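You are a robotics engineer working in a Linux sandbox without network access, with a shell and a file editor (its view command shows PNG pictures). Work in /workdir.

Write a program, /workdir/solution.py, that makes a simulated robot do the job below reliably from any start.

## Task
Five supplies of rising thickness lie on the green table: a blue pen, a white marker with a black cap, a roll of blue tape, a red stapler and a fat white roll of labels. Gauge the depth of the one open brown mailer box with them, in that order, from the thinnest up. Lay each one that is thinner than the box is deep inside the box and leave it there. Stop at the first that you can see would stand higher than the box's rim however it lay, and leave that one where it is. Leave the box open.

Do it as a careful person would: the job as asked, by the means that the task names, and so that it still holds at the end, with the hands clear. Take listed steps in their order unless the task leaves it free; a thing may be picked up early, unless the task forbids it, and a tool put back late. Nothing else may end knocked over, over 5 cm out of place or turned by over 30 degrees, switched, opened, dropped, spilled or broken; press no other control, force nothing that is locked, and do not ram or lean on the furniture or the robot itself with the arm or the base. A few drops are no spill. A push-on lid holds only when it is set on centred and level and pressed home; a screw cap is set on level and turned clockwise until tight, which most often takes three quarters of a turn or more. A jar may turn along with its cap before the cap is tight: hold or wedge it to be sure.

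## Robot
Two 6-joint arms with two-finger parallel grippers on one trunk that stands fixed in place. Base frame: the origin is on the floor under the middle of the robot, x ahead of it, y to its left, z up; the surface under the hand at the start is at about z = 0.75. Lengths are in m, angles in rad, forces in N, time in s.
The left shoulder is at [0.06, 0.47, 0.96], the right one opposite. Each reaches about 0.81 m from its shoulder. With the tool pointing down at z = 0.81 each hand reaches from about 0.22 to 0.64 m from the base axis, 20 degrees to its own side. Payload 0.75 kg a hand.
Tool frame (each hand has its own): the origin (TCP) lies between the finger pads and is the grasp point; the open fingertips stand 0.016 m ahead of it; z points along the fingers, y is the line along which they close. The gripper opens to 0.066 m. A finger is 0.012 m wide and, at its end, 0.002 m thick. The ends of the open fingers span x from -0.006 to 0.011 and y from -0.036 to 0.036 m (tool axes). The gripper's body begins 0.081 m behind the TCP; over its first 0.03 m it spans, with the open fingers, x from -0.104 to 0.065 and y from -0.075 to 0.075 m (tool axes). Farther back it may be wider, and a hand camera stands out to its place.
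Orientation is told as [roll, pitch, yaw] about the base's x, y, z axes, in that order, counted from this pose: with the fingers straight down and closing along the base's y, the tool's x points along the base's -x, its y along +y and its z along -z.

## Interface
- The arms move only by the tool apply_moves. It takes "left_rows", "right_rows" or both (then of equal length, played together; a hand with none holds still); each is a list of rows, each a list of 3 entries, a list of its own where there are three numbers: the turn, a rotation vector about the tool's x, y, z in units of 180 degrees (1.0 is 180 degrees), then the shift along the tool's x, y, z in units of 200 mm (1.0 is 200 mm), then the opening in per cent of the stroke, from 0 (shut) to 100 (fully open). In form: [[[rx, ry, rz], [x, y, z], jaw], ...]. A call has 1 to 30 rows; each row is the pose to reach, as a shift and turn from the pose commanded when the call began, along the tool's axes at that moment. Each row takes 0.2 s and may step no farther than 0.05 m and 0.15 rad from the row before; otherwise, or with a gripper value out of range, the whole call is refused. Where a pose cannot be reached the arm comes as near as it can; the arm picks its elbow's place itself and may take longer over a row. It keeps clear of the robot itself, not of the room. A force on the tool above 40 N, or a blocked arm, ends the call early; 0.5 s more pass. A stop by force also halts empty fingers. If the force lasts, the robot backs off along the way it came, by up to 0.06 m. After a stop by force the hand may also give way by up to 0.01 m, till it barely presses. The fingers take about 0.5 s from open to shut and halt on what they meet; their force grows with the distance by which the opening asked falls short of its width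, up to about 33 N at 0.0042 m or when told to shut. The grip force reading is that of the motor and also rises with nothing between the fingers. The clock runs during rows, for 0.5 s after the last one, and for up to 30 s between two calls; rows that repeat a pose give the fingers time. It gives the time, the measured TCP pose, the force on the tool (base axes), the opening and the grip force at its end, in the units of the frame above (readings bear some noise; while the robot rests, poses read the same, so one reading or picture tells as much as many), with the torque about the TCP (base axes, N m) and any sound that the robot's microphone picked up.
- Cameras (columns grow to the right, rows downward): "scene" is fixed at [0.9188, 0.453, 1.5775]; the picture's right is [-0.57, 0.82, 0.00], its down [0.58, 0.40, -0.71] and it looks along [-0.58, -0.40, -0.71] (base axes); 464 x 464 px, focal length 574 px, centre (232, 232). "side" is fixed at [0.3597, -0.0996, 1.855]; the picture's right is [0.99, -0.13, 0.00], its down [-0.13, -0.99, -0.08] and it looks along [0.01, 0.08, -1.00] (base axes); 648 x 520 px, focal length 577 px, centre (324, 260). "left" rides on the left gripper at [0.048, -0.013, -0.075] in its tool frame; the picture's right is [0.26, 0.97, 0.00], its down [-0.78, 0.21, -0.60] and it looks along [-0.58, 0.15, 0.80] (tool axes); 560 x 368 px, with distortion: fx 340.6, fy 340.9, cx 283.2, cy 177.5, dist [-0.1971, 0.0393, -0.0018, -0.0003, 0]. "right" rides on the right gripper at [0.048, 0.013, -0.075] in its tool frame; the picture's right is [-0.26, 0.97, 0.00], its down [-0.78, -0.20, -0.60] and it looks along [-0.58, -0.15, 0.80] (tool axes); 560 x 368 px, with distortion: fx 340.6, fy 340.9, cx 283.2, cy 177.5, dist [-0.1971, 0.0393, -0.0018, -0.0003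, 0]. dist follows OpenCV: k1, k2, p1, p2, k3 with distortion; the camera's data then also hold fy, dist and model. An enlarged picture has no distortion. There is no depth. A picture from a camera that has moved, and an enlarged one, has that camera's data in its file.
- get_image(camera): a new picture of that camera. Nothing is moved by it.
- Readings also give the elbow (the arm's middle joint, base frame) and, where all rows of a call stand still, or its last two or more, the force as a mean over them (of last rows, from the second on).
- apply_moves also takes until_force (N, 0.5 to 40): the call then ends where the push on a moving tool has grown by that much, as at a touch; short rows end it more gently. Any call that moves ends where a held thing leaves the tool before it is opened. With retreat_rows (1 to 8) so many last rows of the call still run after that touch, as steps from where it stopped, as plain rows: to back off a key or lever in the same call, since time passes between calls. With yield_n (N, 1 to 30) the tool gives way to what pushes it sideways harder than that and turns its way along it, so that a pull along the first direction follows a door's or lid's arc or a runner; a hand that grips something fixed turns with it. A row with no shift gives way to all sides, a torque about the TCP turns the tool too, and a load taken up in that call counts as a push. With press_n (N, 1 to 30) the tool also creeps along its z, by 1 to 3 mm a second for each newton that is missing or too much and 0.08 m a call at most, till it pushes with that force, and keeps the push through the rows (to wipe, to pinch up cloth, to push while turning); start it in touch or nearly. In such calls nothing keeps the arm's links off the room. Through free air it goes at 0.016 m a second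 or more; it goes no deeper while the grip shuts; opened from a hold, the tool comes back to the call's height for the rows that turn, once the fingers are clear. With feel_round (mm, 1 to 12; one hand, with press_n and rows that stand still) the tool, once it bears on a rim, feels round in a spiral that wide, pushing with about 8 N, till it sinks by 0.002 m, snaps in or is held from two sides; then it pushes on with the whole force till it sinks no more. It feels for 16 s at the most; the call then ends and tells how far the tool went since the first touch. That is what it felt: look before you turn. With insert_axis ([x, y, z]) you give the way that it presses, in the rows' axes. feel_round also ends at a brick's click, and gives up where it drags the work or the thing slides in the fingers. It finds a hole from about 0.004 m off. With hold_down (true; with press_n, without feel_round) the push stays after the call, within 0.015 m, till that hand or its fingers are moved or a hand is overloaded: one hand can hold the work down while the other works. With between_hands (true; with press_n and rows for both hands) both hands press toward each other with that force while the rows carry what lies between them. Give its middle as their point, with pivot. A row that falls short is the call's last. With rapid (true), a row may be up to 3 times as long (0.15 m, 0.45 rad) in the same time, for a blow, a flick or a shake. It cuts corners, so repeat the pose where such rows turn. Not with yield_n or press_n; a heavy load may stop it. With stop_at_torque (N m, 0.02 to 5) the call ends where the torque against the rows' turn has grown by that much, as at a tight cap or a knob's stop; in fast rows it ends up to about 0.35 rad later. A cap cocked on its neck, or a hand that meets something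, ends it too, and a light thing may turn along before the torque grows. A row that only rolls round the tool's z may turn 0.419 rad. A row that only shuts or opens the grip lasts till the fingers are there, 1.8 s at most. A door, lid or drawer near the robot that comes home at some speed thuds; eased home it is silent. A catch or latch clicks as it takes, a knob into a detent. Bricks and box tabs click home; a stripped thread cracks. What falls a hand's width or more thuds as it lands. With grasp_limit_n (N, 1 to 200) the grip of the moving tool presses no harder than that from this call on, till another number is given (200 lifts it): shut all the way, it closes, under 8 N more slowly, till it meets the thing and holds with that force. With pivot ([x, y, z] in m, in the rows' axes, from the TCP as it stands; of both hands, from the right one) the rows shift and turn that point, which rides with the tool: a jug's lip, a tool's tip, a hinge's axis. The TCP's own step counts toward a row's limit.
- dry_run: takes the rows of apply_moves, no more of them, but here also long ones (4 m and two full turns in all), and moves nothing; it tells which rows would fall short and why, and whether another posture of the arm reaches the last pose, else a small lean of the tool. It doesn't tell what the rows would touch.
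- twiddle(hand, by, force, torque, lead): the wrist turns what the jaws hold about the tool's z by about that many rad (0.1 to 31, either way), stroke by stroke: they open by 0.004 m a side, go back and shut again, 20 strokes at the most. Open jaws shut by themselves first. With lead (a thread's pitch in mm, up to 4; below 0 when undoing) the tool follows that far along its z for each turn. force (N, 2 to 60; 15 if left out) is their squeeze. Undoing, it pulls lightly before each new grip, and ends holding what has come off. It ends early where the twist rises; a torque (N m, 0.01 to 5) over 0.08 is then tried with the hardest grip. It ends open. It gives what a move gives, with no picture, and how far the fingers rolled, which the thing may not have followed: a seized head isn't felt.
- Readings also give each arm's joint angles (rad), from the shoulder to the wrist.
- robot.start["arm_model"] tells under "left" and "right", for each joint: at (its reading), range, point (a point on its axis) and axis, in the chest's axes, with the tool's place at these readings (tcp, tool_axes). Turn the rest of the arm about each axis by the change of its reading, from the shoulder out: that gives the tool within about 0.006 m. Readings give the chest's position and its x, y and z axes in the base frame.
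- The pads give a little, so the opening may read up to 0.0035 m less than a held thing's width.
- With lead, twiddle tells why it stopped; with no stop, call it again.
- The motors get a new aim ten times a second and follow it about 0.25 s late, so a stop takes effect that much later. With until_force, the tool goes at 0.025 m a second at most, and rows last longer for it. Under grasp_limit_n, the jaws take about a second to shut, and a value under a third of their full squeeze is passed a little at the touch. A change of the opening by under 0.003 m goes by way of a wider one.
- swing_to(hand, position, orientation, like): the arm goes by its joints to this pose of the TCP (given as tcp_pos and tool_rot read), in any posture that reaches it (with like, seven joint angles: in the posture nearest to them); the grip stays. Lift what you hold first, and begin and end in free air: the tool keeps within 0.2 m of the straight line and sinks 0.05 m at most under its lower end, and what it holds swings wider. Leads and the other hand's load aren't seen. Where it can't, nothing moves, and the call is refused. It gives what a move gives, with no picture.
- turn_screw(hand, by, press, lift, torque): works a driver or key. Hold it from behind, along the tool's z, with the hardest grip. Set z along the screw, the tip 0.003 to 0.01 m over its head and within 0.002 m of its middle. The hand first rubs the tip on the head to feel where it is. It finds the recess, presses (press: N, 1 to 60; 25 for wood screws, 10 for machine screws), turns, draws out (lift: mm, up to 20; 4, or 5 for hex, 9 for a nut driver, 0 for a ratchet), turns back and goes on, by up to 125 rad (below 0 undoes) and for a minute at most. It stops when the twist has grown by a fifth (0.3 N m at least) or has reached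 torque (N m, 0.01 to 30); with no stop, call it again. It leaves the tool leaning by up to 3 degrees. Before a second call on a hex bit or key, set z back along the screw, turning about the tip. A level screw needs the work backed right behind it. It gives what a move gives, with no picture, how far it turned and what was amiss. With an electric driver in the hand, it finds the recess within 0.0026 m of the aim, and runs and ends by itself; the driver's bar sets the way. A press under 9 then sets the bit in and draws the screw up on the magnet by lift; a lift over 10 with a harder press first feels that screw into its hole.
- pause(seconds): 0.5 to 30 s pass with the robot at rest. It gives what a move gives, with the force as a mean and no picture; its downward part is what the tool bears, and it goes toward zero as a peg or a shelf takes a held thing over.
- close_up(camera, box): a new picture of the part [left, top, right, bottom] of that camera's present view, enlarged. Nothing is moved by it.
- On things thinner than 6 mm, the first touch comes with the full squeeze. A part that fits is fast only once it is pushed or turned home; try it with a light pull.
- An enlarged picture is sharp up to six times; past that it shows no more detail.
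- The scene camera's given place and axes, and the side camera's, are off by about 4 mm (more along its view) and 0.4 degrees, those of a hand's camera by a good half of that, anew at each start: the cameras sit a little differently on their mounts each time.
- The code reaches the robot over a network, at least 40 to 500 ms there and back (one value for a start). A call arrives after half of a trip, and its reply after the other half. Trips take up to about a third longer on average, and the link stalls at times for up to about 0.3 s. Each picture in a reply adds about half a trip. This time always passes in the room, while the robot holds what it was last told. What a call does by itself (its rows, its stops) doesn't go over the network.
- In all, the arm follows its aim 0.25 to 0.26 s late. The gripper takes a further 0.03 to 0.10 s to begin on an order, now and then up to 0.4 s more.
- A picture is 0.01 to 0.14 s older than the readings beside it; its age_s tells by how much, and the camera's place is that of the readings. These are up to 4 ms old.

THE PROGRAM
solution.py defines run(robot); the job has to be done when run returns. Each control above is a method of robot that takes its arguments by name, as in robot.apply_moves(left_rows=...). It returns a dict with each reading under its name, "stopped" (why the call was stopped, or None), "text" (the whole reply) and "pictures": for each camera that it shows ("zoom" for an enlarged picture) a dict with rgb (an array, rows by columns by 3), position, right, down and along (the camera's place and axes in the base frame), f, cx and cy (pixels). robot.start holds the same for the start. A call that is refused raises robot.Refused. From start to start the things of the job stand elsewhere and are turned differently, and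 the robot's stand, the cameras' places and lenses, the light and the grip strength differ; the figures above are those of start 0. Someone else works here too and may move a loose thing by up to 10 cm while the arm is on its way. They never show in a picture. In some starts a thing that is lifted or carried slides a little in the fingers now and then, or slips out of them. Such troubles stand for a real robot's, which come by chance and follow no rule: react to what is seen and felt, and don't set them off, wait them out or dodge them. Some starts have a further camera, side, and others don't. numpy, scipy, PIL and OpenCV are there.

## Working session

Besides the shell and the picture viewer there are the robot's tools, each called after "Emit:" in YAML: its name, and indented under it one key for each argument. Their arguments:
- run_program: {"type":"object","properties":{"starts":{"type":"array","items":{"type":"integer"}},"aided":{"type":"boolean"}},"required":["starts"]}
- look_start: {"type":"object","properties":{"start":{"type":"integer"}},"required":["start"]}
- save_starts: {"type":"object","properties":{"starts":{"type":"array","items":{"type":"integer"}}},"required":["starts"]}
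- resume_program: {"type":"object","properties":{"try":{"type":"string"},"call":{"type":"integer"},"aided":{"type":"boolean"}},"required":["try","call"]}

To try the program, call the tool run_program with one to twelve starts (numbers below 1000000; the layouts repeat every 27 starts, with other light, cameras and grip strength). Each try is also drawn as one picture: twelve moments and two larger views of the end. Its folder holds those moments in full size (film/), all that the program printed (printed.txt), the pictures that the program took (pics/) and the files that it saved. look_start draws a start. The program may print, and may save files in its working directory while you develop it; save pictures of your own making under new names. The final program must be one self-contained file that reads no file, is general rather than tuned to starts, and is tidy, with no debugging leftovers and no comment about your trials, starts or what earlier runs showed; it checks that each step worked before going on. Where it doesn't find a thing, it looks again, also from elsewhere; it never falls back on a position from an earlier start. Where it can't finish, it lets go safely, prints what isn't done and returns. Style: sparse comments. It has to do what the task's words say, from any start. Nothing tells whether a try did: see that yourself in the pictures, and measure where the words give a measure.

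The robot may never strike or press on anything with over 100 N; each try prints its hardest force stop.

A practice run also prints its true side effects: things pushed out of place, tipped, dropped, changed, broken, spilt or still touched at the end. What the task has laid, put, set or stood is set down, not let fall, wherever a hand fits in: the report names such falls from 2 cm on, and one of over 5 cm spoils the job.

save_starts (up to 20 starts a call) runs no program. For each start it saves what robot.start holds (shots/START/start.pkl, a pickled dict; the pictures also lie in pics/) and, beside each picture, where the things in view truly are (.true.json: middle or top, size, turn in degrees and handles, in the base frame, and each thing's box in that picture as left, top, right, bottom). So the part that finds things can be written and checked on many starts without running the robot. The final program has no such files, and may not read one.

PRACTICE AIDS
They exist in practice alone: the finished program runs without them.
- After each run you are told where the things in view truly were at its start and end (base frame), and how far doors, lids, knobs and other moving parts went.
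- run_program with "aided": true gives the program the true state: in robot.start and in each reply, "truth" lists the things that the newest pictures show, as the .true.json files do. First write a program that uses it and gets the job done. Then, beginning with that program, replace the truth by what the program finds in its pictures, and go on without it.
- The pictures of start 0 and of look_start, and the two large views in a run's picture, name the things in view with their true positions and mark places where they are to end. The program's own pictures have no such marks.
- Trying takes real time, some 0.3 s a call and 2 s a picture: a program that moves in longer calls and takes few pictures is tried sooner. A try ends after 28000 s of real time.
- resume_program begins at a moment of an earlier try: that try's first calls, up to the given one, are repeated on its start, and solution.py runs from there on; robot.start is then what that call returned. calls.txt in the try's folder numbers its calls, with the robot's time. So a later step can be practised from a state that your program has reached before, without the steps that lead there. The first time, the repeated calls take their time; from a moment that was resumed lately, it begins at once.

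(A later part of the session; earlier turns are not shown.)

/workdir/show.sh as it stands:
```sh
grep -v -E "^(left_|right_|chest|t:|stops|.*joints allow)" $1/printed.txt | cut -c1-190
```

Emit:
run_program:
  starts: [0,1,2,4]
  aided: true

```text
start 0: the program ran to its end; ended at 390 s after 215 calls; force stops 0; side effects: none; picture: runs/012_start0/film.png
truly, at the start (base frame, m): pen middle [0.272, 0.148, 0.755], turned -168.0 degrees; mailer box top [0.64, -0.015, 0.753], turned 6.0 degrees; marker pen middle [0.267, -0.092, 0.759], turned -151.0 degrees; masking tape middle [0.37, 0.331, 0.762], turned 164.0 degrees; stapler middle [0.278, -0.338, 0.766], turned -23.0 degrees; dust flap middle [0.455, 0.141, 0.981], turned to 0.0 degrees (shut 0.0, open 60.0); stapler arm middle [0.279, -0.339, 0.791], turned to -0.0 degrees (shut 0.0, open 9.0); mailer box lid middle [0.617, 0.191, 0.97], turned to 112.2 degrees (shut 0.0, open 112.0); front flap middle [0.61, 0.259, 1.148], turned to 90.0 degrees (shut 0.0, open 90.0); label roll middle [0.243, -0.45, 0.803], turned -90.0 degrees; mailer box middle [0.64, -0.014, 0.792], turned 6.0 degrees; bagged grey top middle [0.579, -0.441, 0.783], turned -91.0 degrees; bagged light blue top middle [0.579, -0.472, 0.798], turned -88.0 degrees; bagged black top middle [0.607, -0.434, 0.764], turned -92.0 degrees
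truly, at the end (base frame, m): pen middle [0.548, -0.087, 0.759], turned 116.0 degrees; marker pen middle [0.646, -0.092, 0.763], turned 52.0 degrees; masking tape middle [0.568, 0.037, 0.765], turned 152.0 degrees; stapler middle [0.622, -0.042, 0.769], turned -129.0 degrees; label roll middle [0.243, -0.45, 0.803], turned -90.0 degrees; dust flap middle [0.454, 0.142, 0.981], turned to 0.7 degrees (shut 0.0, open 60.0)
truly, parts that move: dust flap turns from 0 (shut) to 60 (open) degrees: 0 at the start, 0 to 0.7 on the way, 0.7 at the end; stapler arm turns from 0 (shut) to 9 (open) degrees: -0 at the start, -0 to -0 on the way, -0 at the end; mailer box lid turns from 0 (shut) to 112 (open) degrees: 112.2 at the start, 112.2 to 112.7 on the way, 112.7 at the end; front flap turns from 0 (shut) to 90 (open) degrees: 90 at the start, 0 to 90.1 on the way, 0 at the end; dust flap turns from 0 (shut) to 60 (open) degrees: 0 at the start, 0 to 0.3 on the way, 0.3 at the end; dust flap turns from 0 (shut) to 60 (open) degrees: 0 at the start, 0 to 0 on the way, 0 at the end; dust flap turns from 0 (shut) to 60 (open) degrees: 0.1 at the start, 0.1 to 0.5 on the way, 0.5 at the end; front flap turns from 0 (shut) to 90 (open) degrees: 90 at the start, 90 to 90.1 on the way, 90.1 at the end
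.352 -0.078  0.088 -0.01 ] 2.16
go right room [  85.   37.   68. 1012.] ends [127. 144.] len 876 True
      [186 right t=345 cpu=96]
  follow stapler [ 0.5 13.4 -1.6  4.6] 0.38 0.74 | err [3. 4.] 0 tilt 0 z [0.75, 0.782]
   lower 14 pos [ 2.5  0.7 14.7] [3.8, -0.4, 6.1]
   lower 11 pos [ 1.4  1.  11.3] [2.5, 0.0, 5.1]
   lower 8 pos [0.6 0.8 7.9] [0.2, -0.8, 5.7]
   lower 5 pos [0.8 1.  5.5] [1.4, -1.0, 5.2]
   lower 2 pos [0.9 1.1 1.6] [1.4, -1.0, 5.3]
   lower -1 pos [ 0.3  0.7 -1.3] [-0.9, -0.1, 5.2]
   relaxed [ 0.6  0.7 -1.6] [-3.2, 0.0, -3.0]
  width 0.0317 short -1.3
      [196 right t=356 cpu=96]
   in hand [-8.31 -0.77 -2.5  -0.02  0.03] [ 0.05  0.06  0.07  0.12  0.13  0.12  0.12  0.14  0.1   0.11 -0.1  -0.14 -0.1  -0.15 -0.18]
  lay at [ 0.628 -0.045 -2.242  0.753] fall 0.007
go right room [48. 38. 74. 42.] ends [58. 75.] len 714 True
      [199 side t=367 cpu=100]
      [200 scene t=367 cpu=100]
box [ 0.645 -0.024] [  7.  112.9] 0.0809 0.49 False | err [ 5. -9.] 1.0 lid 112.6
      [201 right t=367 cpu=101]
   in hand [-1.96 -0.78 -1.37 -0.08  0.01] [-0.04 -0.04 -0.02 -0.02 -0.03 -0.08  0.15  0.15  0.14 -0.03 -0.02 -0.01 -0.04 -0.07 -0.06]
  swing -0.08 0.15 planned slope -0.08 | err [ 2. -2.] 1 tilt 6 z [0.851, 0.895]
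go right room [ 49.  37. 111.  32.] ends [75. 49.] len 75 True
   lower 14 pos [-2.3 -0.3  7.5] [5.9, 4.0, 3.2]
   lower 11 pos [-3.  -0.5  3.2] [0.6, 0.6, 3.0]
   lower 8 pos [-3.  -0.4  0.4] [4.0, 2.1, 2.7]
   lower 5 pos [-2.9 -0.3 -2.5] [6.8, 4.8, 3.3]
   lower 2 pos [-3.  -0.2 -5.2] [6.4, 4.6, 3.4]
   relaxed [-3.3 -0.3 -6.2] [-12.0, -8.2, -0.6]
      [209 right t=377 cpu=101]
  before release 0.0318 | err [ 6. -4.] -0 tilt 6 z [0.752, 0.797]
      [212 right t=381 cpu=101]
  follow stapler [  6.9  11.  177.7   8.8] 0.6 0.7 | err [13.  8.] 178 tilt 0 z [0.753, 0.785]
go right room [  44.   23.  111. 1012.] ends [ 48. 127.] len 954 True
      [214 side t=389 cpu=104]
      [215 scene t=389 cpu=104]
box [ 0.645 -0.023] [  6.8 112.7] 0.0806 0.54 False | err [ 5. -8.] 0.8 lid 112.7
  spot tape [0.57  0.031 0.    0.75 ] 1.69 | err [ 2. -6.] 0 tilt 0 z [0.753, 0.778]
  spot stapler [ 0.62  -0.051  4.042  0.75 ] 1.06 | err [-2. -9.] 1 tilt 0 z [0.753, 0.785]
  spot labels [ 0.246 -0.458  0.     0.75 ] 1.01 | err [ 3. -8.] 0 tilt 0 z [0.75, 0.856]
  spot marker [ 0.646 -0.1    0.901  0.75 ] 1.14 | err [-0. -8.] -0 tilt 36 z [0.749, 0.776]
  spot pen [ 0.549 -0.095  2.021  0.75 ] 0.98 | err [ 1. -8.] -0 tilt 54 z [0.751, 0.767]
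Done.

start 1: the program ran to its end; ended at 373 s after 215 calls; force stops 0; side effects: none; picture: runs/012_start1/film.png
truly, at the start (base frame, m): pen middle [0.285, 0.078, 0.755], turned -77.0 degrees; mailer box top [0.633, -0.056, 0.753], turned -178.0 degrees; marker pen middle [0.33, -0.141, 0.759], turned -107.0 degrees; masking tape middle [0.245, 0.222, 0.762], turned 3.0 degrees; stapler middle [0.36, -0.356, 0.766], turned -50.0 degrees; dust flap middle [0.471, -0.237, 0.981], turned to 0.0 degrees (shut 0.0, open 60.0); mailer box lid middle [0.639, -0.263, 0.97], turned to 112.2 degrees (shut 0.0, open 112.0); stapler arm middle [0.361, -0.357, 0.791], turned to -0.0 degrees (shut 0.0, open 9.0); front flap middle [0.642, -0.331, 1.148], turned to 90.0 degrees (shut 0.0, open 90.0); mailer box middle [0.633, -0.057, 0.792], turned -178.0 degrees; bagged navy top middle [0.617, 0.327, 0.782], turned -88.0 degrees; label roll middle [0.245, -0.55, 0.803], turned -90.0 degrees; dust flap middle [0.806, -0.226, 0.981], turned to 0.0 degrees (shut 0.0, open 60.0)
truly, at the end (base frame, m): pen middle [0.639, -0.148, 0.757], turned -160.0 degrees; mailer box top [0.633, -0.056, 0.753], turned -178.0 degrees; marker pen middle [0.599, -0.134, 0.762], turned 15.0 degrees; masking tape middle [0.6, 0.004, 0.765], turned 160.0 degrees; stapler middle [0.579, -0.098, 0.769], turned 8.0 degrees; dust flap middle [0.471, -0.237, 0.981], turned to 0.4 degrees (shut 0.0, open 60.0); label roll middle [0.245, -0.55, 0.803], turned -90.0 degrees
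truly, parts that move: dust flap turns from 0 (shut) to 60 (open) degrees: 0 at the start, 0 to 0.4 on the way, 0.4 at the end; mailer box lid turns from 0 (shut) to 112 (open) degrees: 112.2 at the start, 112.2 to 112.5 on the way, 112.5 at the end; stapler arm turns from 0 (shut) to 9 (open) degrees: -0 at the start, -0 to 0.1 on the way, -0 at the end; front flap turns from 0 (shut) to 90 (open) degrees: 90 at the start, 0 to 90.1 on the way, 90.1 at the end; dust flap turns from 0 (shut) to 60 (open) degrees: 0 at the start, 0 to 0.1 on the way, 0.1 at the end; dust flap turns from 0 (shut) to 60 (open) degrees: 0 at the start, 0 to 0.4 on the way, 0.4 at the end; mailer box lid turns from 0 (shut) to 112 (open) degrees: 112.2 at the start, 112.2 to 112.5 on the way, 112.5 at the end; front flap turns from 0 (shut) to 90 (open) degrees: 0 at the start, 0 to 0 on the way, 0 at the end
  0.     0.089  0.029  3.201 -0.143 -0.1   -0.017] 1.48
go right room [  58.   39.   93. 1012.] ends [85. 59.] len 603 True
      [186 right t=332 cpu=95]
  follow stapler [-8.8  9.8 -1.6 -2.1] 0.35 0.67 | err [-7.  2.] -1 tilt 0 z [0.75, 0.782]
   lower 14 pos [ 2.4  1.6 16.2] [0.5, 2.4, 6.5]
   lower 11 pos [ 2.7  1.1 13.4] [1.4, 2.0, 6.5]
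   lower 8 pos [2.6 1.1 9.9] [2.5, 2.1, 6.9]
   lower 5 pos [2.5 1.  6.8] [2.2, 0.8, 7.2]
   lower 2 pos [2.8 1.3 3.2] [2.8, 2.1, 6.7]
   lower -1 pos [2.8 1.3 0.5] [2.2, 1.6, 6.7]
   lower -4 pos [ 2.8  1.2 -2.8] [2.0, 1.8, 6.3]
   relaxed [ 3.8  2.  -2.2] [-2.9, -3.0, -1.1]
  width 0.0326 short -2.8
      [197 right t=343 cpu=95]
   in hand [-2.23  3.65 -1.64  0.01  0.04] [0.03 0.   0.07 0.04 0.07 0.07 0.09 0.08 0.08 0.06 0.08 0.05 0.04 0.04 0.04]
  lay at [ 0.576 -0.093  0.103  0.753] fall 0.012
go right room [42. 37. 75. 45.] ends [64. 43.] len 837 True
      [200 side t=354 cpu=100]
      [201 scene t=354 cpu=100]
box [ 0.637 -0.056] [181.8 112.7] 0.0813 0.5 False | err [4. 0.] -0.2 lid 112.5
      [202 right t=354 cpu=101]
   in hand [ 3.2   0.76 -1.21 -0.11 -0.01] [-0.15 -0.1  -0.1  -0.08  0.03  0.05  0.07  0.06  0.03 -0.05 -0.06 -0.06 -0.13 -0.07 -0.12]
  swing -0.11 0.07 planned slope -0.14 | err [-2. -6.] -2 tilt 9 z [0.849, 0.902]
go right room [24. 41. 75. 56.] ends [43. 24.] len 105 True
   lower 14 pos [-1.7 -0.1  7.8] [2.3, 3.1, 3.3]
   lower 11 pos [-2.1 -0.3  3.6] [-0.8, 0.2, 3.6]
   lower 8 pos [-1.8 -0.2  1.2] [1.9, 3.4, 3.8]
   lower 5 pos [-2.2 -0.8 -2.9] [-2.9, -1.4, 3.4]
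   relaxed [-2.5 -0.5 -3. ] [-12.7, -12.2, -2.1]
      [209 right t=363 cpu=101]
  before release 0.0324 | err [-2.  5.] -1 tilt 9 z [0.752, 0.804]
      [212 right t=366 cpu=101]
  follow stapler [-1.7 -4.6  4.6 -1.5] 0.34 0.63 | err [-4.  0.] 2 tilt 0 z [0.753, 0.785]
go right room [  33.   33.   82. 1012.] ends [33. 85.] len 954 True
      [214 side t=372 cpu=102]
      [215 scene t=372 cpu=102]
box [ 0.637 -0.058] [181.7 112.5] 0.0808 0.56 False | err [ 4. -2.] -0.3 lid 112.5
  spot tape [0.599 0.002 0.    0.75 ] 1.64 | err [-1. -2.] 0 tilt 0 z [0.753, 0.778]
  spot stapler [ 0.583 -0.103  6.421  0.75 ] 1.26 | err [ 4. -5.] -0 tilt 0 z [0.753, 0.785]
  spot labels [ 0.244 -0.56   0.     0.75 ] 1.22 | err [ -1. -10.] 0 tilt 0 z [0.75, 0.856]
  spot marker [ 0.597 -0.139  0.229  0.75 ] 0.82 | err [-2. -5.] -2 tilt 144 z [0.748, 0.776]
  spot pen [ 0.639 -0.151  3.495  0.75 ] 0.96 | err [-0. -3.] 0 tilt 36 z [0.75, 0.765]
Done.

start 2: the program ran to its end; ended at 379 s after 237 calls; force stops 0; side effects: none; picture: runs/012_start2/film.png
truly, at the start (base frame, m): pen middle [0.287, 0.113, 0.755], turned 132.0 degrees; mailer box top [0.647, 0.04, 0.753], turned -177.0 degrees; marker pen middle [0.378, -0.029, 0.759], turned 71.0 degrees; masking tape middle [0.345, 0.346, 0.762], turned 124.0 degrees; stapler middle [0.362, -0.303, 0.766], turned 165.0 degrees; dust flap middle [0.489, -0.144, 0.981], turned to 0.0 degrees (shut 0.0, open 60.0); stapler arm middle [0.361, -0.303, 0.791], turned to -0.0 degrees (shut 0.0, open 9.0); mailer box lid middle [0.657, -0.167, 0.97], turned to 112.2 degrees (shut 0.0, open 112.0); front flap middle [0.661, -0.235, 1.148], turned to 90.0 degrees (shut 0.0, open 90.0); label roll middle [0.273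, -0.45, 0.803], turned -90.0 degrees
truly, at the end (base frame, m): pen middle [0.685, 0.117, 0.757], turned -47.0 degrees; mailer box top [0.647, 0.041, 0.753], turned -177.0 degrees; marker pen middle [0.644, 0.115, 0.761], turned -42.0 degrees; masking tape middle [0.579, -0.016, 0.765], turned -2.0 degrees; stapler middle [0.594, 0.098, 0.769], turned 144.0 degrees; label roll middle [0.273, -0.45, 0.803], turned -90.0 degrees; dust flap middle [0.489, -0.145, 0.981], turned to 0.6 degrees (shut 0.0, open 60.0)
truly, parts that move: dust flap turns from 0 (shut) to 60 (open) degrees: 0 at the start, 0 to 0.6 on the way, 0.6 at the end; stapler arm turns from 0 (shut) to 9 (open) degrees: -0 at the start, -0 to 0.2 on the way, -0 at the end; mailer box lid turns from 0 (shut) to 112 (open) degrees: 112.2 at the start, 112.2 to 112.9 on the way, 112.9 at the end; front flap turns from 0 (shut) to 90 (open) degrees: 90 at the start, 0 to 90.1 on the way, 0 at the end; mailer box lid turns from 0 (shut) to 112 (open) degrees: 112.2 at the start, 112.2 to 112.6 on the way, 112.6 at the end; front flap turns from 0 (shut) to 90 (open) degrees: 0 at the start, 0 to 0 on the way, 0 at the end; dust flap turns from 0 (shut) to 60 (open) degrees: 0 at the start, 0 to 0.2 on the way, 0.2 at the end; dust flap turns from 0 (shut) to 60 (open) degrees: 0 at the start, 0 to 0.3 on the way, 0.3 at the end
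.    -0.799  0.268  0.001 -0.33   0.     0.065 -0.054  2.453 -0.025  0.093 -0.018] 0.73
go left room [  46.   37.  100. 1012.] ends [127.  71.] len 711 True
      [209 left t=344 cpu=90]
  follow stapler [-1.2 -6.6  1.1  8.7] 0.4 0.61 | err [-4. -6.] 179 tilt 0 z [0.75, 0.782]
   lower 14 pos [ 0.8  0.6 12.3] [-9.8, 19.9, 4.5]
   lower 11 pos [ 0.4 -0.6  9.4] [-6.3, 13.6, 3.8]
   lower 8 pos [-0.6  0.2  3.8] [-12.1, 25.0, 2.6]
   lower 5 pos [-0.1 -1.4  4.1] [1.0, -0.8, 5.3]
   lower 2 pos [-0.4 -1.7  1.1] [3.3, -6.1, 4.5]
   lower -1 pos [-0.8 -0.7 -1.8] [3.4, -5.7, 5.0]
   relaxed [-0.4  0.  -1.9] [-6.5, 15.8, 0.1]
  width 0.0322 short -1.8
      [219 left t=353 cpu=91]
   in hand [-8.66 -1.82  1.34 -0.01 -0.03] [ 0.15  0.06  0.12  0.21  0.21  0.21  0.2   0.19  0.2   0.2   0.15  0.16 -0.05 -0.05 -0.05]
  lay at [ 0.597  0.088 -0.646  0.753] fall 0.004
go left room [40. 39. 96. 48.] ends [72. 61.] len 438 True
      [222 side t=362 cpu=94]
      [223 scene t=362 cpu=94]
box [0.642 0.045] [182.3 112.7] 0.0813 0.38 False | err [-5.  4.] -0.7 lid -0.0
      [224 left t=362 cpu=95]
   in hand [-1.61  0.5  -1.88 -0.1   0.  ] [-0.08  0.01  0.01  0.    0.02  0.04  0.29  0.29  0.29 -0.01 -0.05 -0.05 -0.05 -0.06 -0.07]
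  swing -0.1 0.29 planned slope -0.03 | err [ 1. -5.] -180 tilt 6 z [0.849, 0.885]
go left room [ 45.  38. 110.  67.] ends [61. 45.] len 81 True
   lower 14 pos [-0.8  1.5  8. ] [1.5, -1.7, 3.3]
   lower 11 pos [-1.4  1.9  3.7] [-4.0, 2.4, 3.3]
   lower 8 pos [-1.1  1.6  1.2] [2.5, -2.1, 2.0]
   lower 5 pos [-1.8  1.9 -2.6] [-3.3, 1.8, 2.5]
   relaxed [-1.8  2.  -2.9] [14.8, -10.7, -0.5]
      [231 left t=370 cpu=95]
  before release 0.0322 | err [ 3. -9.] 179 tilt 6 z [0.753, 0.79]
      [234 left t=373 cpu=95]
  follow stapler [ 9.4 -4.5  1.   4.7] 0.38 0.62 | err [ 12. -15.] 180 tilt 0 z [0.753, 0.785]
go left room [  44.   23.  111. 1012.] ends [ 44. 127.] len 948 True
      [236 side t=379 cpu=95]
      [237 scene t=379 cpu=95]
box [0.643 0.045] [182.6 112.8] 0.0799 0.42 False | err [-4.  4.] -0.4 lid -0.0
  spot tape [ 0.577 -0.015  0.     0.75 ] 1.74 | err [-2.  1.] 0 tilt 0 z [0.753, 0.778]
  spot stapler [0.59  0.101 8.804 0.75 ] 1.17 | err [-4.  3.] 0 tilt 0 z [0.753, 0.785]
  spot labels [ 0.268 -0.451  0.     0.75 ] 1.11 | err [-5. -1.] 0 tilt 0 z [0.75, 0.856]
  spot marker [0.641 0.12  5.546 0.75 ] 0.99 | err [-3.  5.] -0 tilt 36 z [0.748, 0.775]
  spot pen [0.684 0.122 5.467 0.75 ] 1.42 | err [-1.  5.] 0 tilt 36 z [0.75, 0.765]
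Done.

start 4: the program ran to its end; ended at 369 s after 191 calls; force stops 0; side effects: none; picture: runs/012_start4/film.png
truly, at the start (base frame, m): pen middle [0.334, 0.108, 0.755], turned -26.0 degrees; mailer box top [0.662, 0.122, 0.753], turned -176.0 degrees; marker pen middle [0.282, -0.042, 0.759], turned 149.0 degrees; masking tape middle [0.306, 0.3, 0.762], turned 111.0 degrees; stapler middle [0.297, -0.21, 0.766], turned -156.0 degrees; dust flap middle [0.507, -0.064, 0.981], turned to 0.0 degrees (shut 0.0, open 60.0); stapler arm middle [0.296, -0.211, 0.791], turned to -0.0 degrees (shut 0.0, open 9.0); label roll middle [0.356, -0.35, 0.803], turned -90.0 degrees; mailer box lid middle [0.676, -0.085, 0.97], turned to 112.2 degrees (shut 0.0, open 112.0); front flap middle [0.68, -0.153, 1.148], turned to 90.0 degrees (shut 0.0, open 90.0); bagged navy top middle [0.617, 0.527, 0.782], turned -88.0 degrees; mailer box middle [0.662, 0.121, 0.792], turned -176.0 degrees
truly, at the end (base frame, m): pen middle [0.578, 0.198, 0.757], turned 11.0 degrees; mailer box top [0.663, 0.12, 0.753], turned -176.0 degrees; marker pen middle [0.606, 0.066, 0.761], turned 172.0 degrees; masking tape middle [0.723, 0.188, 0.765], turned 16.0 degrees; stapler middle [0.295, 0.013, 0.766], turned -149.0 degrees; stapler arm middle [0.294, 0.012, 0.791], turned to -0.0 degrees (shut 0.0, open 9.0); label roll middle [0.356, -0.35, 0.803], turned -90.0 degrees
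truly, parts that move: dust flap turns from 0 (shut) to 60 (open) degrees: 0 at the start, 0 to 0.6 on the way, 0.6 at the end; stapler arm turns from 0 (shut) to 9 (open) degrees: -0 at the start, -0 to 5.9 on the way, -0 at the end; mailer box lid turns from 0 (shut) to 112 (open) degrees: 112.2 at the start, 112.2 to 112.7 on the way, 112.7 at the end; front flap turns from 0 (shut) to 90 (open) degrees: 90 at the start, 0 to 90 on the way, 0 at the end; dust flap turns from 0 (shut) to 60 (open) degrees: 0 at the start, 0 to 0.1 on the way, 0.1 at the end; dust flap turns from 0 (shut) to 60 (open) degrees: 0 at the start, 0 to 0.2 on the way, 0.2 at the end; dust flap turns from 0 (shut) to 60 (open) degrees: 0.1 at the start, 0.1 to 0.2 on the way, 0.2 at the end; dust flap turns from 0 (shut) to 60 (open) degrees: 0.2 at the start, 0.2 to 0.5 on the way, 0.5 at the end
.778]
  spot stapler [ 0.296 -0.215  3.552  0.75 ] 1.3 | err [-1. -5.] -0 tilt 0 z [0.75, 0.782]
  spot labels [ 0.357 -0.354  0.     0.75 ] 1.04 | err [ 1. -4.] 0 tilt 0 z [0.75, 0.856]
  spot marker [0.607 0.062 2.986 0.75 ] 1.49 | err [ 1. -4.] -1 tilt 36 z [0.748, 0.775]
  spot pen [0.577 0.196 0.198 0.75 ] 1.63 | err [-1. -2.] 0 tilt 54 z [0.749, 0.765]
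   plan stapler [ 0.236  0.264 -0.043 -0.619 -0.004 -0.393  0.     0.052 -0.026  2.603 -0.008 -0.001 -0.006] 1.37
   relay stapler [-0.54   0.     0.91  -0.157 -0.    -0.     0.    -0.064  0.008 -2.552  0.     0.     0.   ] 0.0
go right room [  51.   38.  111. 1012.] ends [83. 88.] len 465 True
      [163 right t=337 cpu=125]
  follow stapler [-2.8 -2.   4.   6.4] 0.49 0.56 | err [-4. -7.] 3 tilt 0 z [0.75, 0.782]
   lower 14 pos [ 2.7  2.4 15.9] [3.7, 3.5, 6.5]
   lower 11 pos [ 2.4  2.3 12.7] [3.5, 2.0, 6.3]
   lower 8 pos [1.9 2.  9.9] [3.4, 2.0, 6.0]
   lower 5 pos [1.8 1.9 6.6] [3.6, 2.7, 6.0]
   lower 2 pos [1.5 1.8 3.3] [0.9, 2.1, 6.8]
   lower -1 pos [1.7 1.7 0.8] [0.9, 1.1, 10.5]
   lower -4 pos [1.8 1.7 0.7] [-0.5, -1.0, 20.6]
   relaxed [2.  2.1 1. ] [-5.9, -7.3, -3.0]
  width 0.0374 short 0.7
      [174 right t=348 cpu=125]
   in hand [ 8.65 -1.55  0.96 -0.    0.02] [0.03 0.05 0.05 0.05 0.06 0.09 0.08 0.1  0.11 0.1  0.08 0.09 0.06 0.07 0.07]
  lay at [ 0.296  0.008 -2.552  0.75 ] fall 0.0
go right room [49. 41. 99. 79.] ends [52. 64.] len 459 True
      [177 side t=352 cpu=125]
      [178 scene t=352 cpu=125]
box [0.656 0.117] [183.8 112.9] 0.0791 0.47 False | err [-7. -3.] -0.2 lid 112.7
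      [179 right t=352 cpu=126]
   in hand [1.7  0.01 0.79 0.08 0.  ] [ 0.01  0.01  0.03  0.03  0.05  0.05  0.1   0.1   0.11  0.11 -0.08 -0.18 -0.19 -0.2  -0.2 ]
  swing 0.08 0.11 planned slope 0.0 | err [-2.  0.] 2 tilt 1 z [0.844, 0.879]
go right room [56. 35. 99. 83.] ends [64. 56.] len 69 True
   lower 14 pos [ 0.4  0.1 15. ] [-2.8, -6.0, 7.1]
   lower 11 pos [-0.1 -0.1 11.6] [-7.6, -12.7, 6.5]
   lower 8 pos [-0.9  0.7  9.6] [-4.7, -7.7, 6.9]
   lower 5 pos [-1.4  2.   8.8] [-9.4, -13.3, 11.9]
   lower 2 pos [-1.3  3.1  9. ] [-5.9, -11.5, 14.5]
   relaxed [-1.1  3.3  9. ] [3.9, 7.0, 0.0]
      [187 right t=361 cpu=126]
  before release 0.03 | err [-0. -4.] 3 tilt 2 z [0.75, 0.783]
      [190 right t=365 cpu=126]
  follow stapler [-4.  -2.7 -0.1  7.3] 0.52 0.56 | err [-3. -7.] 3 tilt 0 z [0.75, 0.782]
Not done: not in the box: stapler
go right room [  58.   30.  100. 1012.] ends [63. 83.] len 660 True
```

```bash
cd /workdir; sh show.sh runs/012_start4 | grep -v -E "lower|spot|relaxed" | sed -n '/===== tape/,$p' | head -120
```

```text
===== tape
go left room [  37.   25.  110. 1012.] ends [ 37. 127.] len 1014 True
      [73 side t=132 cpu=37]
      [74 scene t=132 cpu=37]
box [0.656 0.118] [184.1 112.8] 0.0809 0.44 False | err [-7. -2.] 0.1 lid -0.0
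   plan stapler [ 0.971  0.703 -0.794  0.568  0.004  0.253  0.     0.085 -0.014 -0.358 -0.02  -0.074 -0.001] 1.76
   plan tape [ 0.794 -0.454  0.412 -0.543  0.     0.607  3.699  0.    -0.04  -0.922  0.079 -0.24  -0.003] 1.32
go left room [  47.   39.   86. 1012.] ends [127.  75.] len 534 True
      [76 left t=143 cpu=43]
  follow tape [20.4  0.6  0.   7.6] 0.56 0.68 | err [20. -3.] 0 tilt 0 z [0.75, 0.775]
  width 0.0184 short 7.2
      [85 left t=152 cpu=43]
   in hand [ 1.07 -0.3  -0.56 -0.02 -0.02] [-0.07 -0.07 -0.01 -0.01  0.2   0.19  0.22  0.2   0.2   0.18  0.19  0.2  -0.04 -0.04 -0.12]
  lay at [0.716 0.17  2.271 0.753] fall 0.014
go left room [43. 44. 86. 45.] ends [72. 64.] len 720 True
      [88 side t=161 cpu=47]
      [89 scene t=161 cpu=47]
box [0.661 0.119] [182.6 112.9] 0.0811 0.39 False | err [-2. -1.] -1.4 lid -0.0
      [90 left t=161 cpu=47]
   in hand [-0.71  0.13  0.25 -0.03 -0.01] [-0.02  0.02  0.02  0.04  0.06  0.24  0.24  0.24  0.25  0.11  0.11  0.02  0.01  0.   -0.02]
  swing -0.03 0.25 planned slope 0.08 | err [17.  0.] 0 tilt 15 z [0.846, 0.907]
go left room [ 40.  37. 103.  71.] ends [64. 40.] len 84 True
      [100 left t=172 cpu=48]
  before release 0.0183 | err [ -5. -18.] 0 tilt 16 z [0.749, 0.811]
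      [103 left t=176 cpu=48]
  follow tape [-1.7 10.6  0.   0.6] 0.28 0.52 | err [-9. -7.] 0 tilt 0 z [0.753, 0.778]
===== stapler
go left room [  38.   25.  100. 1012.] ends [ 38. 127.] len 957 True
      [105 side t=184 cpu=51]
      [106 scene t=184 cpu=51]
box [0.661 0.119] [183.  112.7] 0.0812 0.45 False | err [-2. -1.] -1.0 lid -0.0
   plan stapler [ 0.088  0.649  0.858 -0.993  0.004  0.42   0.     0.055 -0.025 -0.546  0.004  0.004 -0.011] 1.44
   relay stapler [-0.298  0.     0.327 -0.619 -0.     0.     0.    -0.036 -0.012  1.76   0.     0.     0.   ] 0.0
go right room [  51.   38.  111. 1012.] ends [83. 88.] len 465 True
      [108 right t=194 cpu=57]
  follow stapler [ 12.6   5.3 182.5   4.3] 0.38 0.63 | err [11.  0.] -178 tilt 0 z [0.75, 0.782]
Trying again: the place is out of the right arm's reach.
go right room [  51.   37.  111. 1012.] ends [88. 83.] len 465 True
      [110 side t=197 cpu=57]
      [111 scene t=197 cpu=57]
box [0.656 0.117] [183.9 112.6] 0.079 0.46 False | err [-7. -3.] -0.1 lid 112.7
   plan stapler [ 0.088  1.     0.858 -0.993  0.004  0.411  0.     0.052 -0.026 -0.54  -0.002 -0.006 -0.005] 1.37
   relay stapler [-0.496  0.     0.961 -0.027  0.     0.     0.    -0.038 -0.037  1.429  0.     0.     0.   ] 0.0
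go right room [  51.   38.  111. 1012.] ends [82. 88.] len 465 True
      [113 right t=207 cpu=63]
  follow stapler [ 12.8   5.6 182.4   5.1] 0.4 0.63 | err [11.  1.] -178 tilt 0 z [0.75, 0.782]
Trying again: the place is out of the right arm's reach.
go right room [  51.   37.  111. 1012.] ends [88. 82.] len 465 True
      [115 side t=210 cpu=63]
      [116 scene t=210 cpu=63]
box [0.656 0.117] [183.8 112.9] 0.0795 0.47 False | err [-7. -3.] -0.2 lid 112.7
   plan stapler [ 0.088  1.     0.858 -0.993  0.003  0.421  0.     0.051 -0.025 -0.54   0.001 -0.006 -0.   ] 1.37
   relay stapler [-0.361  0.     0.691 -0.74  -0.     0.     0.    -0.034  0.035 -2.551  0.     0.     0.   ] 0.0
go right room [  51.   38.  111. 1012.] ends [83. 88.] len 465 True
      [118 right t=220 cpu=69]
  follow stapler [  9.9   4.7 182.2   7.4] 0.47 0.6 | err [ 9. -0.] -178 tilt 0 z [0.75, 0.782]
Trying again: the place is out of the right arm's reach.
go right room [  51.   38.  111. 1012.] ends [88. 83.] len 465 True
      [120 side t=224 cpu=70]
      [121 scene t=224 cpu=70]
box [0.656 0.117] [183.8 112.9] 0.0802 0.47 False | err [-7. -3.] -0.2 lid 112.7
   plan stapler [ 0.088  1.     0.858 -0.993  0.004  0.41   0.     0.051 -0.025 -0.542  0.007 -0.01  -0.009] 1.37
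   relay stapler [-0.368  0.     0.894 -0.329 -0.    -0.     0.    -0.03   0.022  0.211  0.     0.     0.   ] 0.0
go right room [  51.   38.  111. 1012.] ends [83. 88.] len 465 True
      [123 right t=233 cpu=76]
  follow stapler [ 10.    4.9 181.8   7.7] 0.49 0.6 | err [9. 0.] -179 tilt 0 z [0.75, 0.782]
Trying again: the place is out of the right arm's reach.
go right room [  51.   38.  111. 1012.] ends [88. 83.] len 465 True
      [125 side t=237 cpu=76]
      [126 scene t=237 cpu=76]
box [0.656 0.117] [183.8 112.8] 0.0795 0.47 False | err [-7. -3.] -0.2 lid 112.7
   plan stapler [ 0.088  1.     0.858 -0.993  0.003  0.414  0.     0.052 -0.026 -0.536 -0.     0.001 -0.018] 1.37
   relay stapler [-0.082  0.     0.975 -0.726 -0.    -0.     0.    -0.046  0.044  0.028  0.     0.     0.   ] 0.0
go right room [  51.   38.  111. 1012.] ends [83. 88.] len 465 True
      [128 right t=246 cpu=82]
  follow stapler [  9.2   3.8 182.5   8.3] 0.47 0.6 | err [ 8. -1.] -178 tilt 0 z [0.75, 0.782]
Trying again: the place is out of the right arm's reach.
go right room [  51.   37.  111. 1012.] ends [88. 83.] len 465 True
      [130 side t=250 cpu=82]
      [131 scene t=250 cpu=82]
box [0.656 0.117] [183.8 112.7] 0.0793 0.46 False | err [-7. -3.] -0.2 lid 112.7
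   plan stapler [ 0.088  1.     0.858 -0.993  0.004  0.405  0.     0.052 -0.026 -0.537  0.002 -0.003 -0.018] 1.38
   relay stapler [-0.622  0.     0.582 -0.004 -0.     0.     0.    -0.029  0.006 -2.398  0.     0.     0.   ] 0.0
go right room [  51.   38.  111. 1012.] ends [83. 88.] len 465 True
      [133 right t=259 cpu=88]
  follow stapler [  8.6   4.3 181.7   8.8] 0.53 0.59 | err [ 7. -1.] -179 tilt 0 z [0.75, 0.782]
Trying again: the place is out of the right arm's reach.
go right room [  51.   38.  111. 1012.] ends [88. 83.] len 465 True
      [135 side t=263 cpu=88]
      [136 scene t=263 cpu=88]
box [0.661 0.118] [183.1 112.7] 0.0814 0.45 False | err [-2. -2.] -0.9 lid 112.7
   plan stapler [ 0.096  0.281 -0.605 -0.748 -0.004 -0.414  0.     0.054 -0.025  2.6   -0.007 -0.024 -0.   ] 1.43
   relay stapler [-0.98   0.     0.663 -0.076 -0.     0.     0.    -0.06  -0.061 -2.127  0.     0.     0.   ] 0.0
go right room [  51.   38.  111. 1012.] ends [83. 88.] len 465 True
      [138 right t=272 cpu=94]
  follow stapler [ 11.3   5.2 182.6   5.8] 0.43 0.63 | err [10.  0.] -178 tilt 0 z [0.75, 0.782]
Trying again: the place is out of the right arm's reach.
go right room [  51.   37.  111. 1012.] ends [88. 83.] len 465 True
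      [140 side t=276 cpu=94]
      [141 scene t=276 cpu=94]
box [0.656 0.117] [183.8 112.8] 0.079 0.46 False | err [-7. -3.] -0.2 lid 112.7
   plan stapler [ 0.096  1.    -0.605 -0.748 -0.004 -0.412  0.     0.052 -0.026  2.603  0.008  0.003 -0.001] 1.38
   relay stapler [-0.154  0.     0.783 -0.124  0.    -0.     0.    -0.04  -0.029 -1.88   0.     0.     0.   ] 0.0
go right room [  51.   38.  111. 1012.] ends [83. 88.] len 465 True
      [143 right t=285 cpu=100]
  follow stapler [  9.2   4.5 182.    7.8] 0.48 0.6 | err [ 8. -1.] -178 tilt 0 z [0.75, 0.782]
Trying again: the place is out of the right arm's reach.
go right room [  51.   38.  111. 1012.] ends [88. 83.] len 465 True
      [145 side t=289 cpu=100]
      [146 scene t=289 cpu=101]
box [0.656 0.117] [183.8 112.8] 0.0795 0.47 False | err [-7. -3.] -0.2 lid 112.7
   plan stapler [ 0.096  1.    -0.605 -0.748 -0.004 -0.413  0.     0.051 -0.026  2.596 -0.006  0.015 -0.005] 1.38
   relay stapler [-0.487  0.     0.326 -0.763  0.    -0.     0.    -0.055 -0.026 -2.101  0.     0.     0.   ] 0.0
go right room [  51.   38.  111. 1012.] ends [83. 88.] len 465 True
      [148 right t=298 cpu=107]
  follow stapler [ 11.1   4.9 182.2   5.7] 0.41 0.6 | err [10. -0.] -178 tilt 0 z [0.75, 0.782]
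Trying again: the place is out of the right arm's reach.
go right room [  51.   37.  111. 1012.] ends [88. 83.] len 465 True
      [150 side t=302 cpu=107]
      [151 scene t=302 cpu=107]
```

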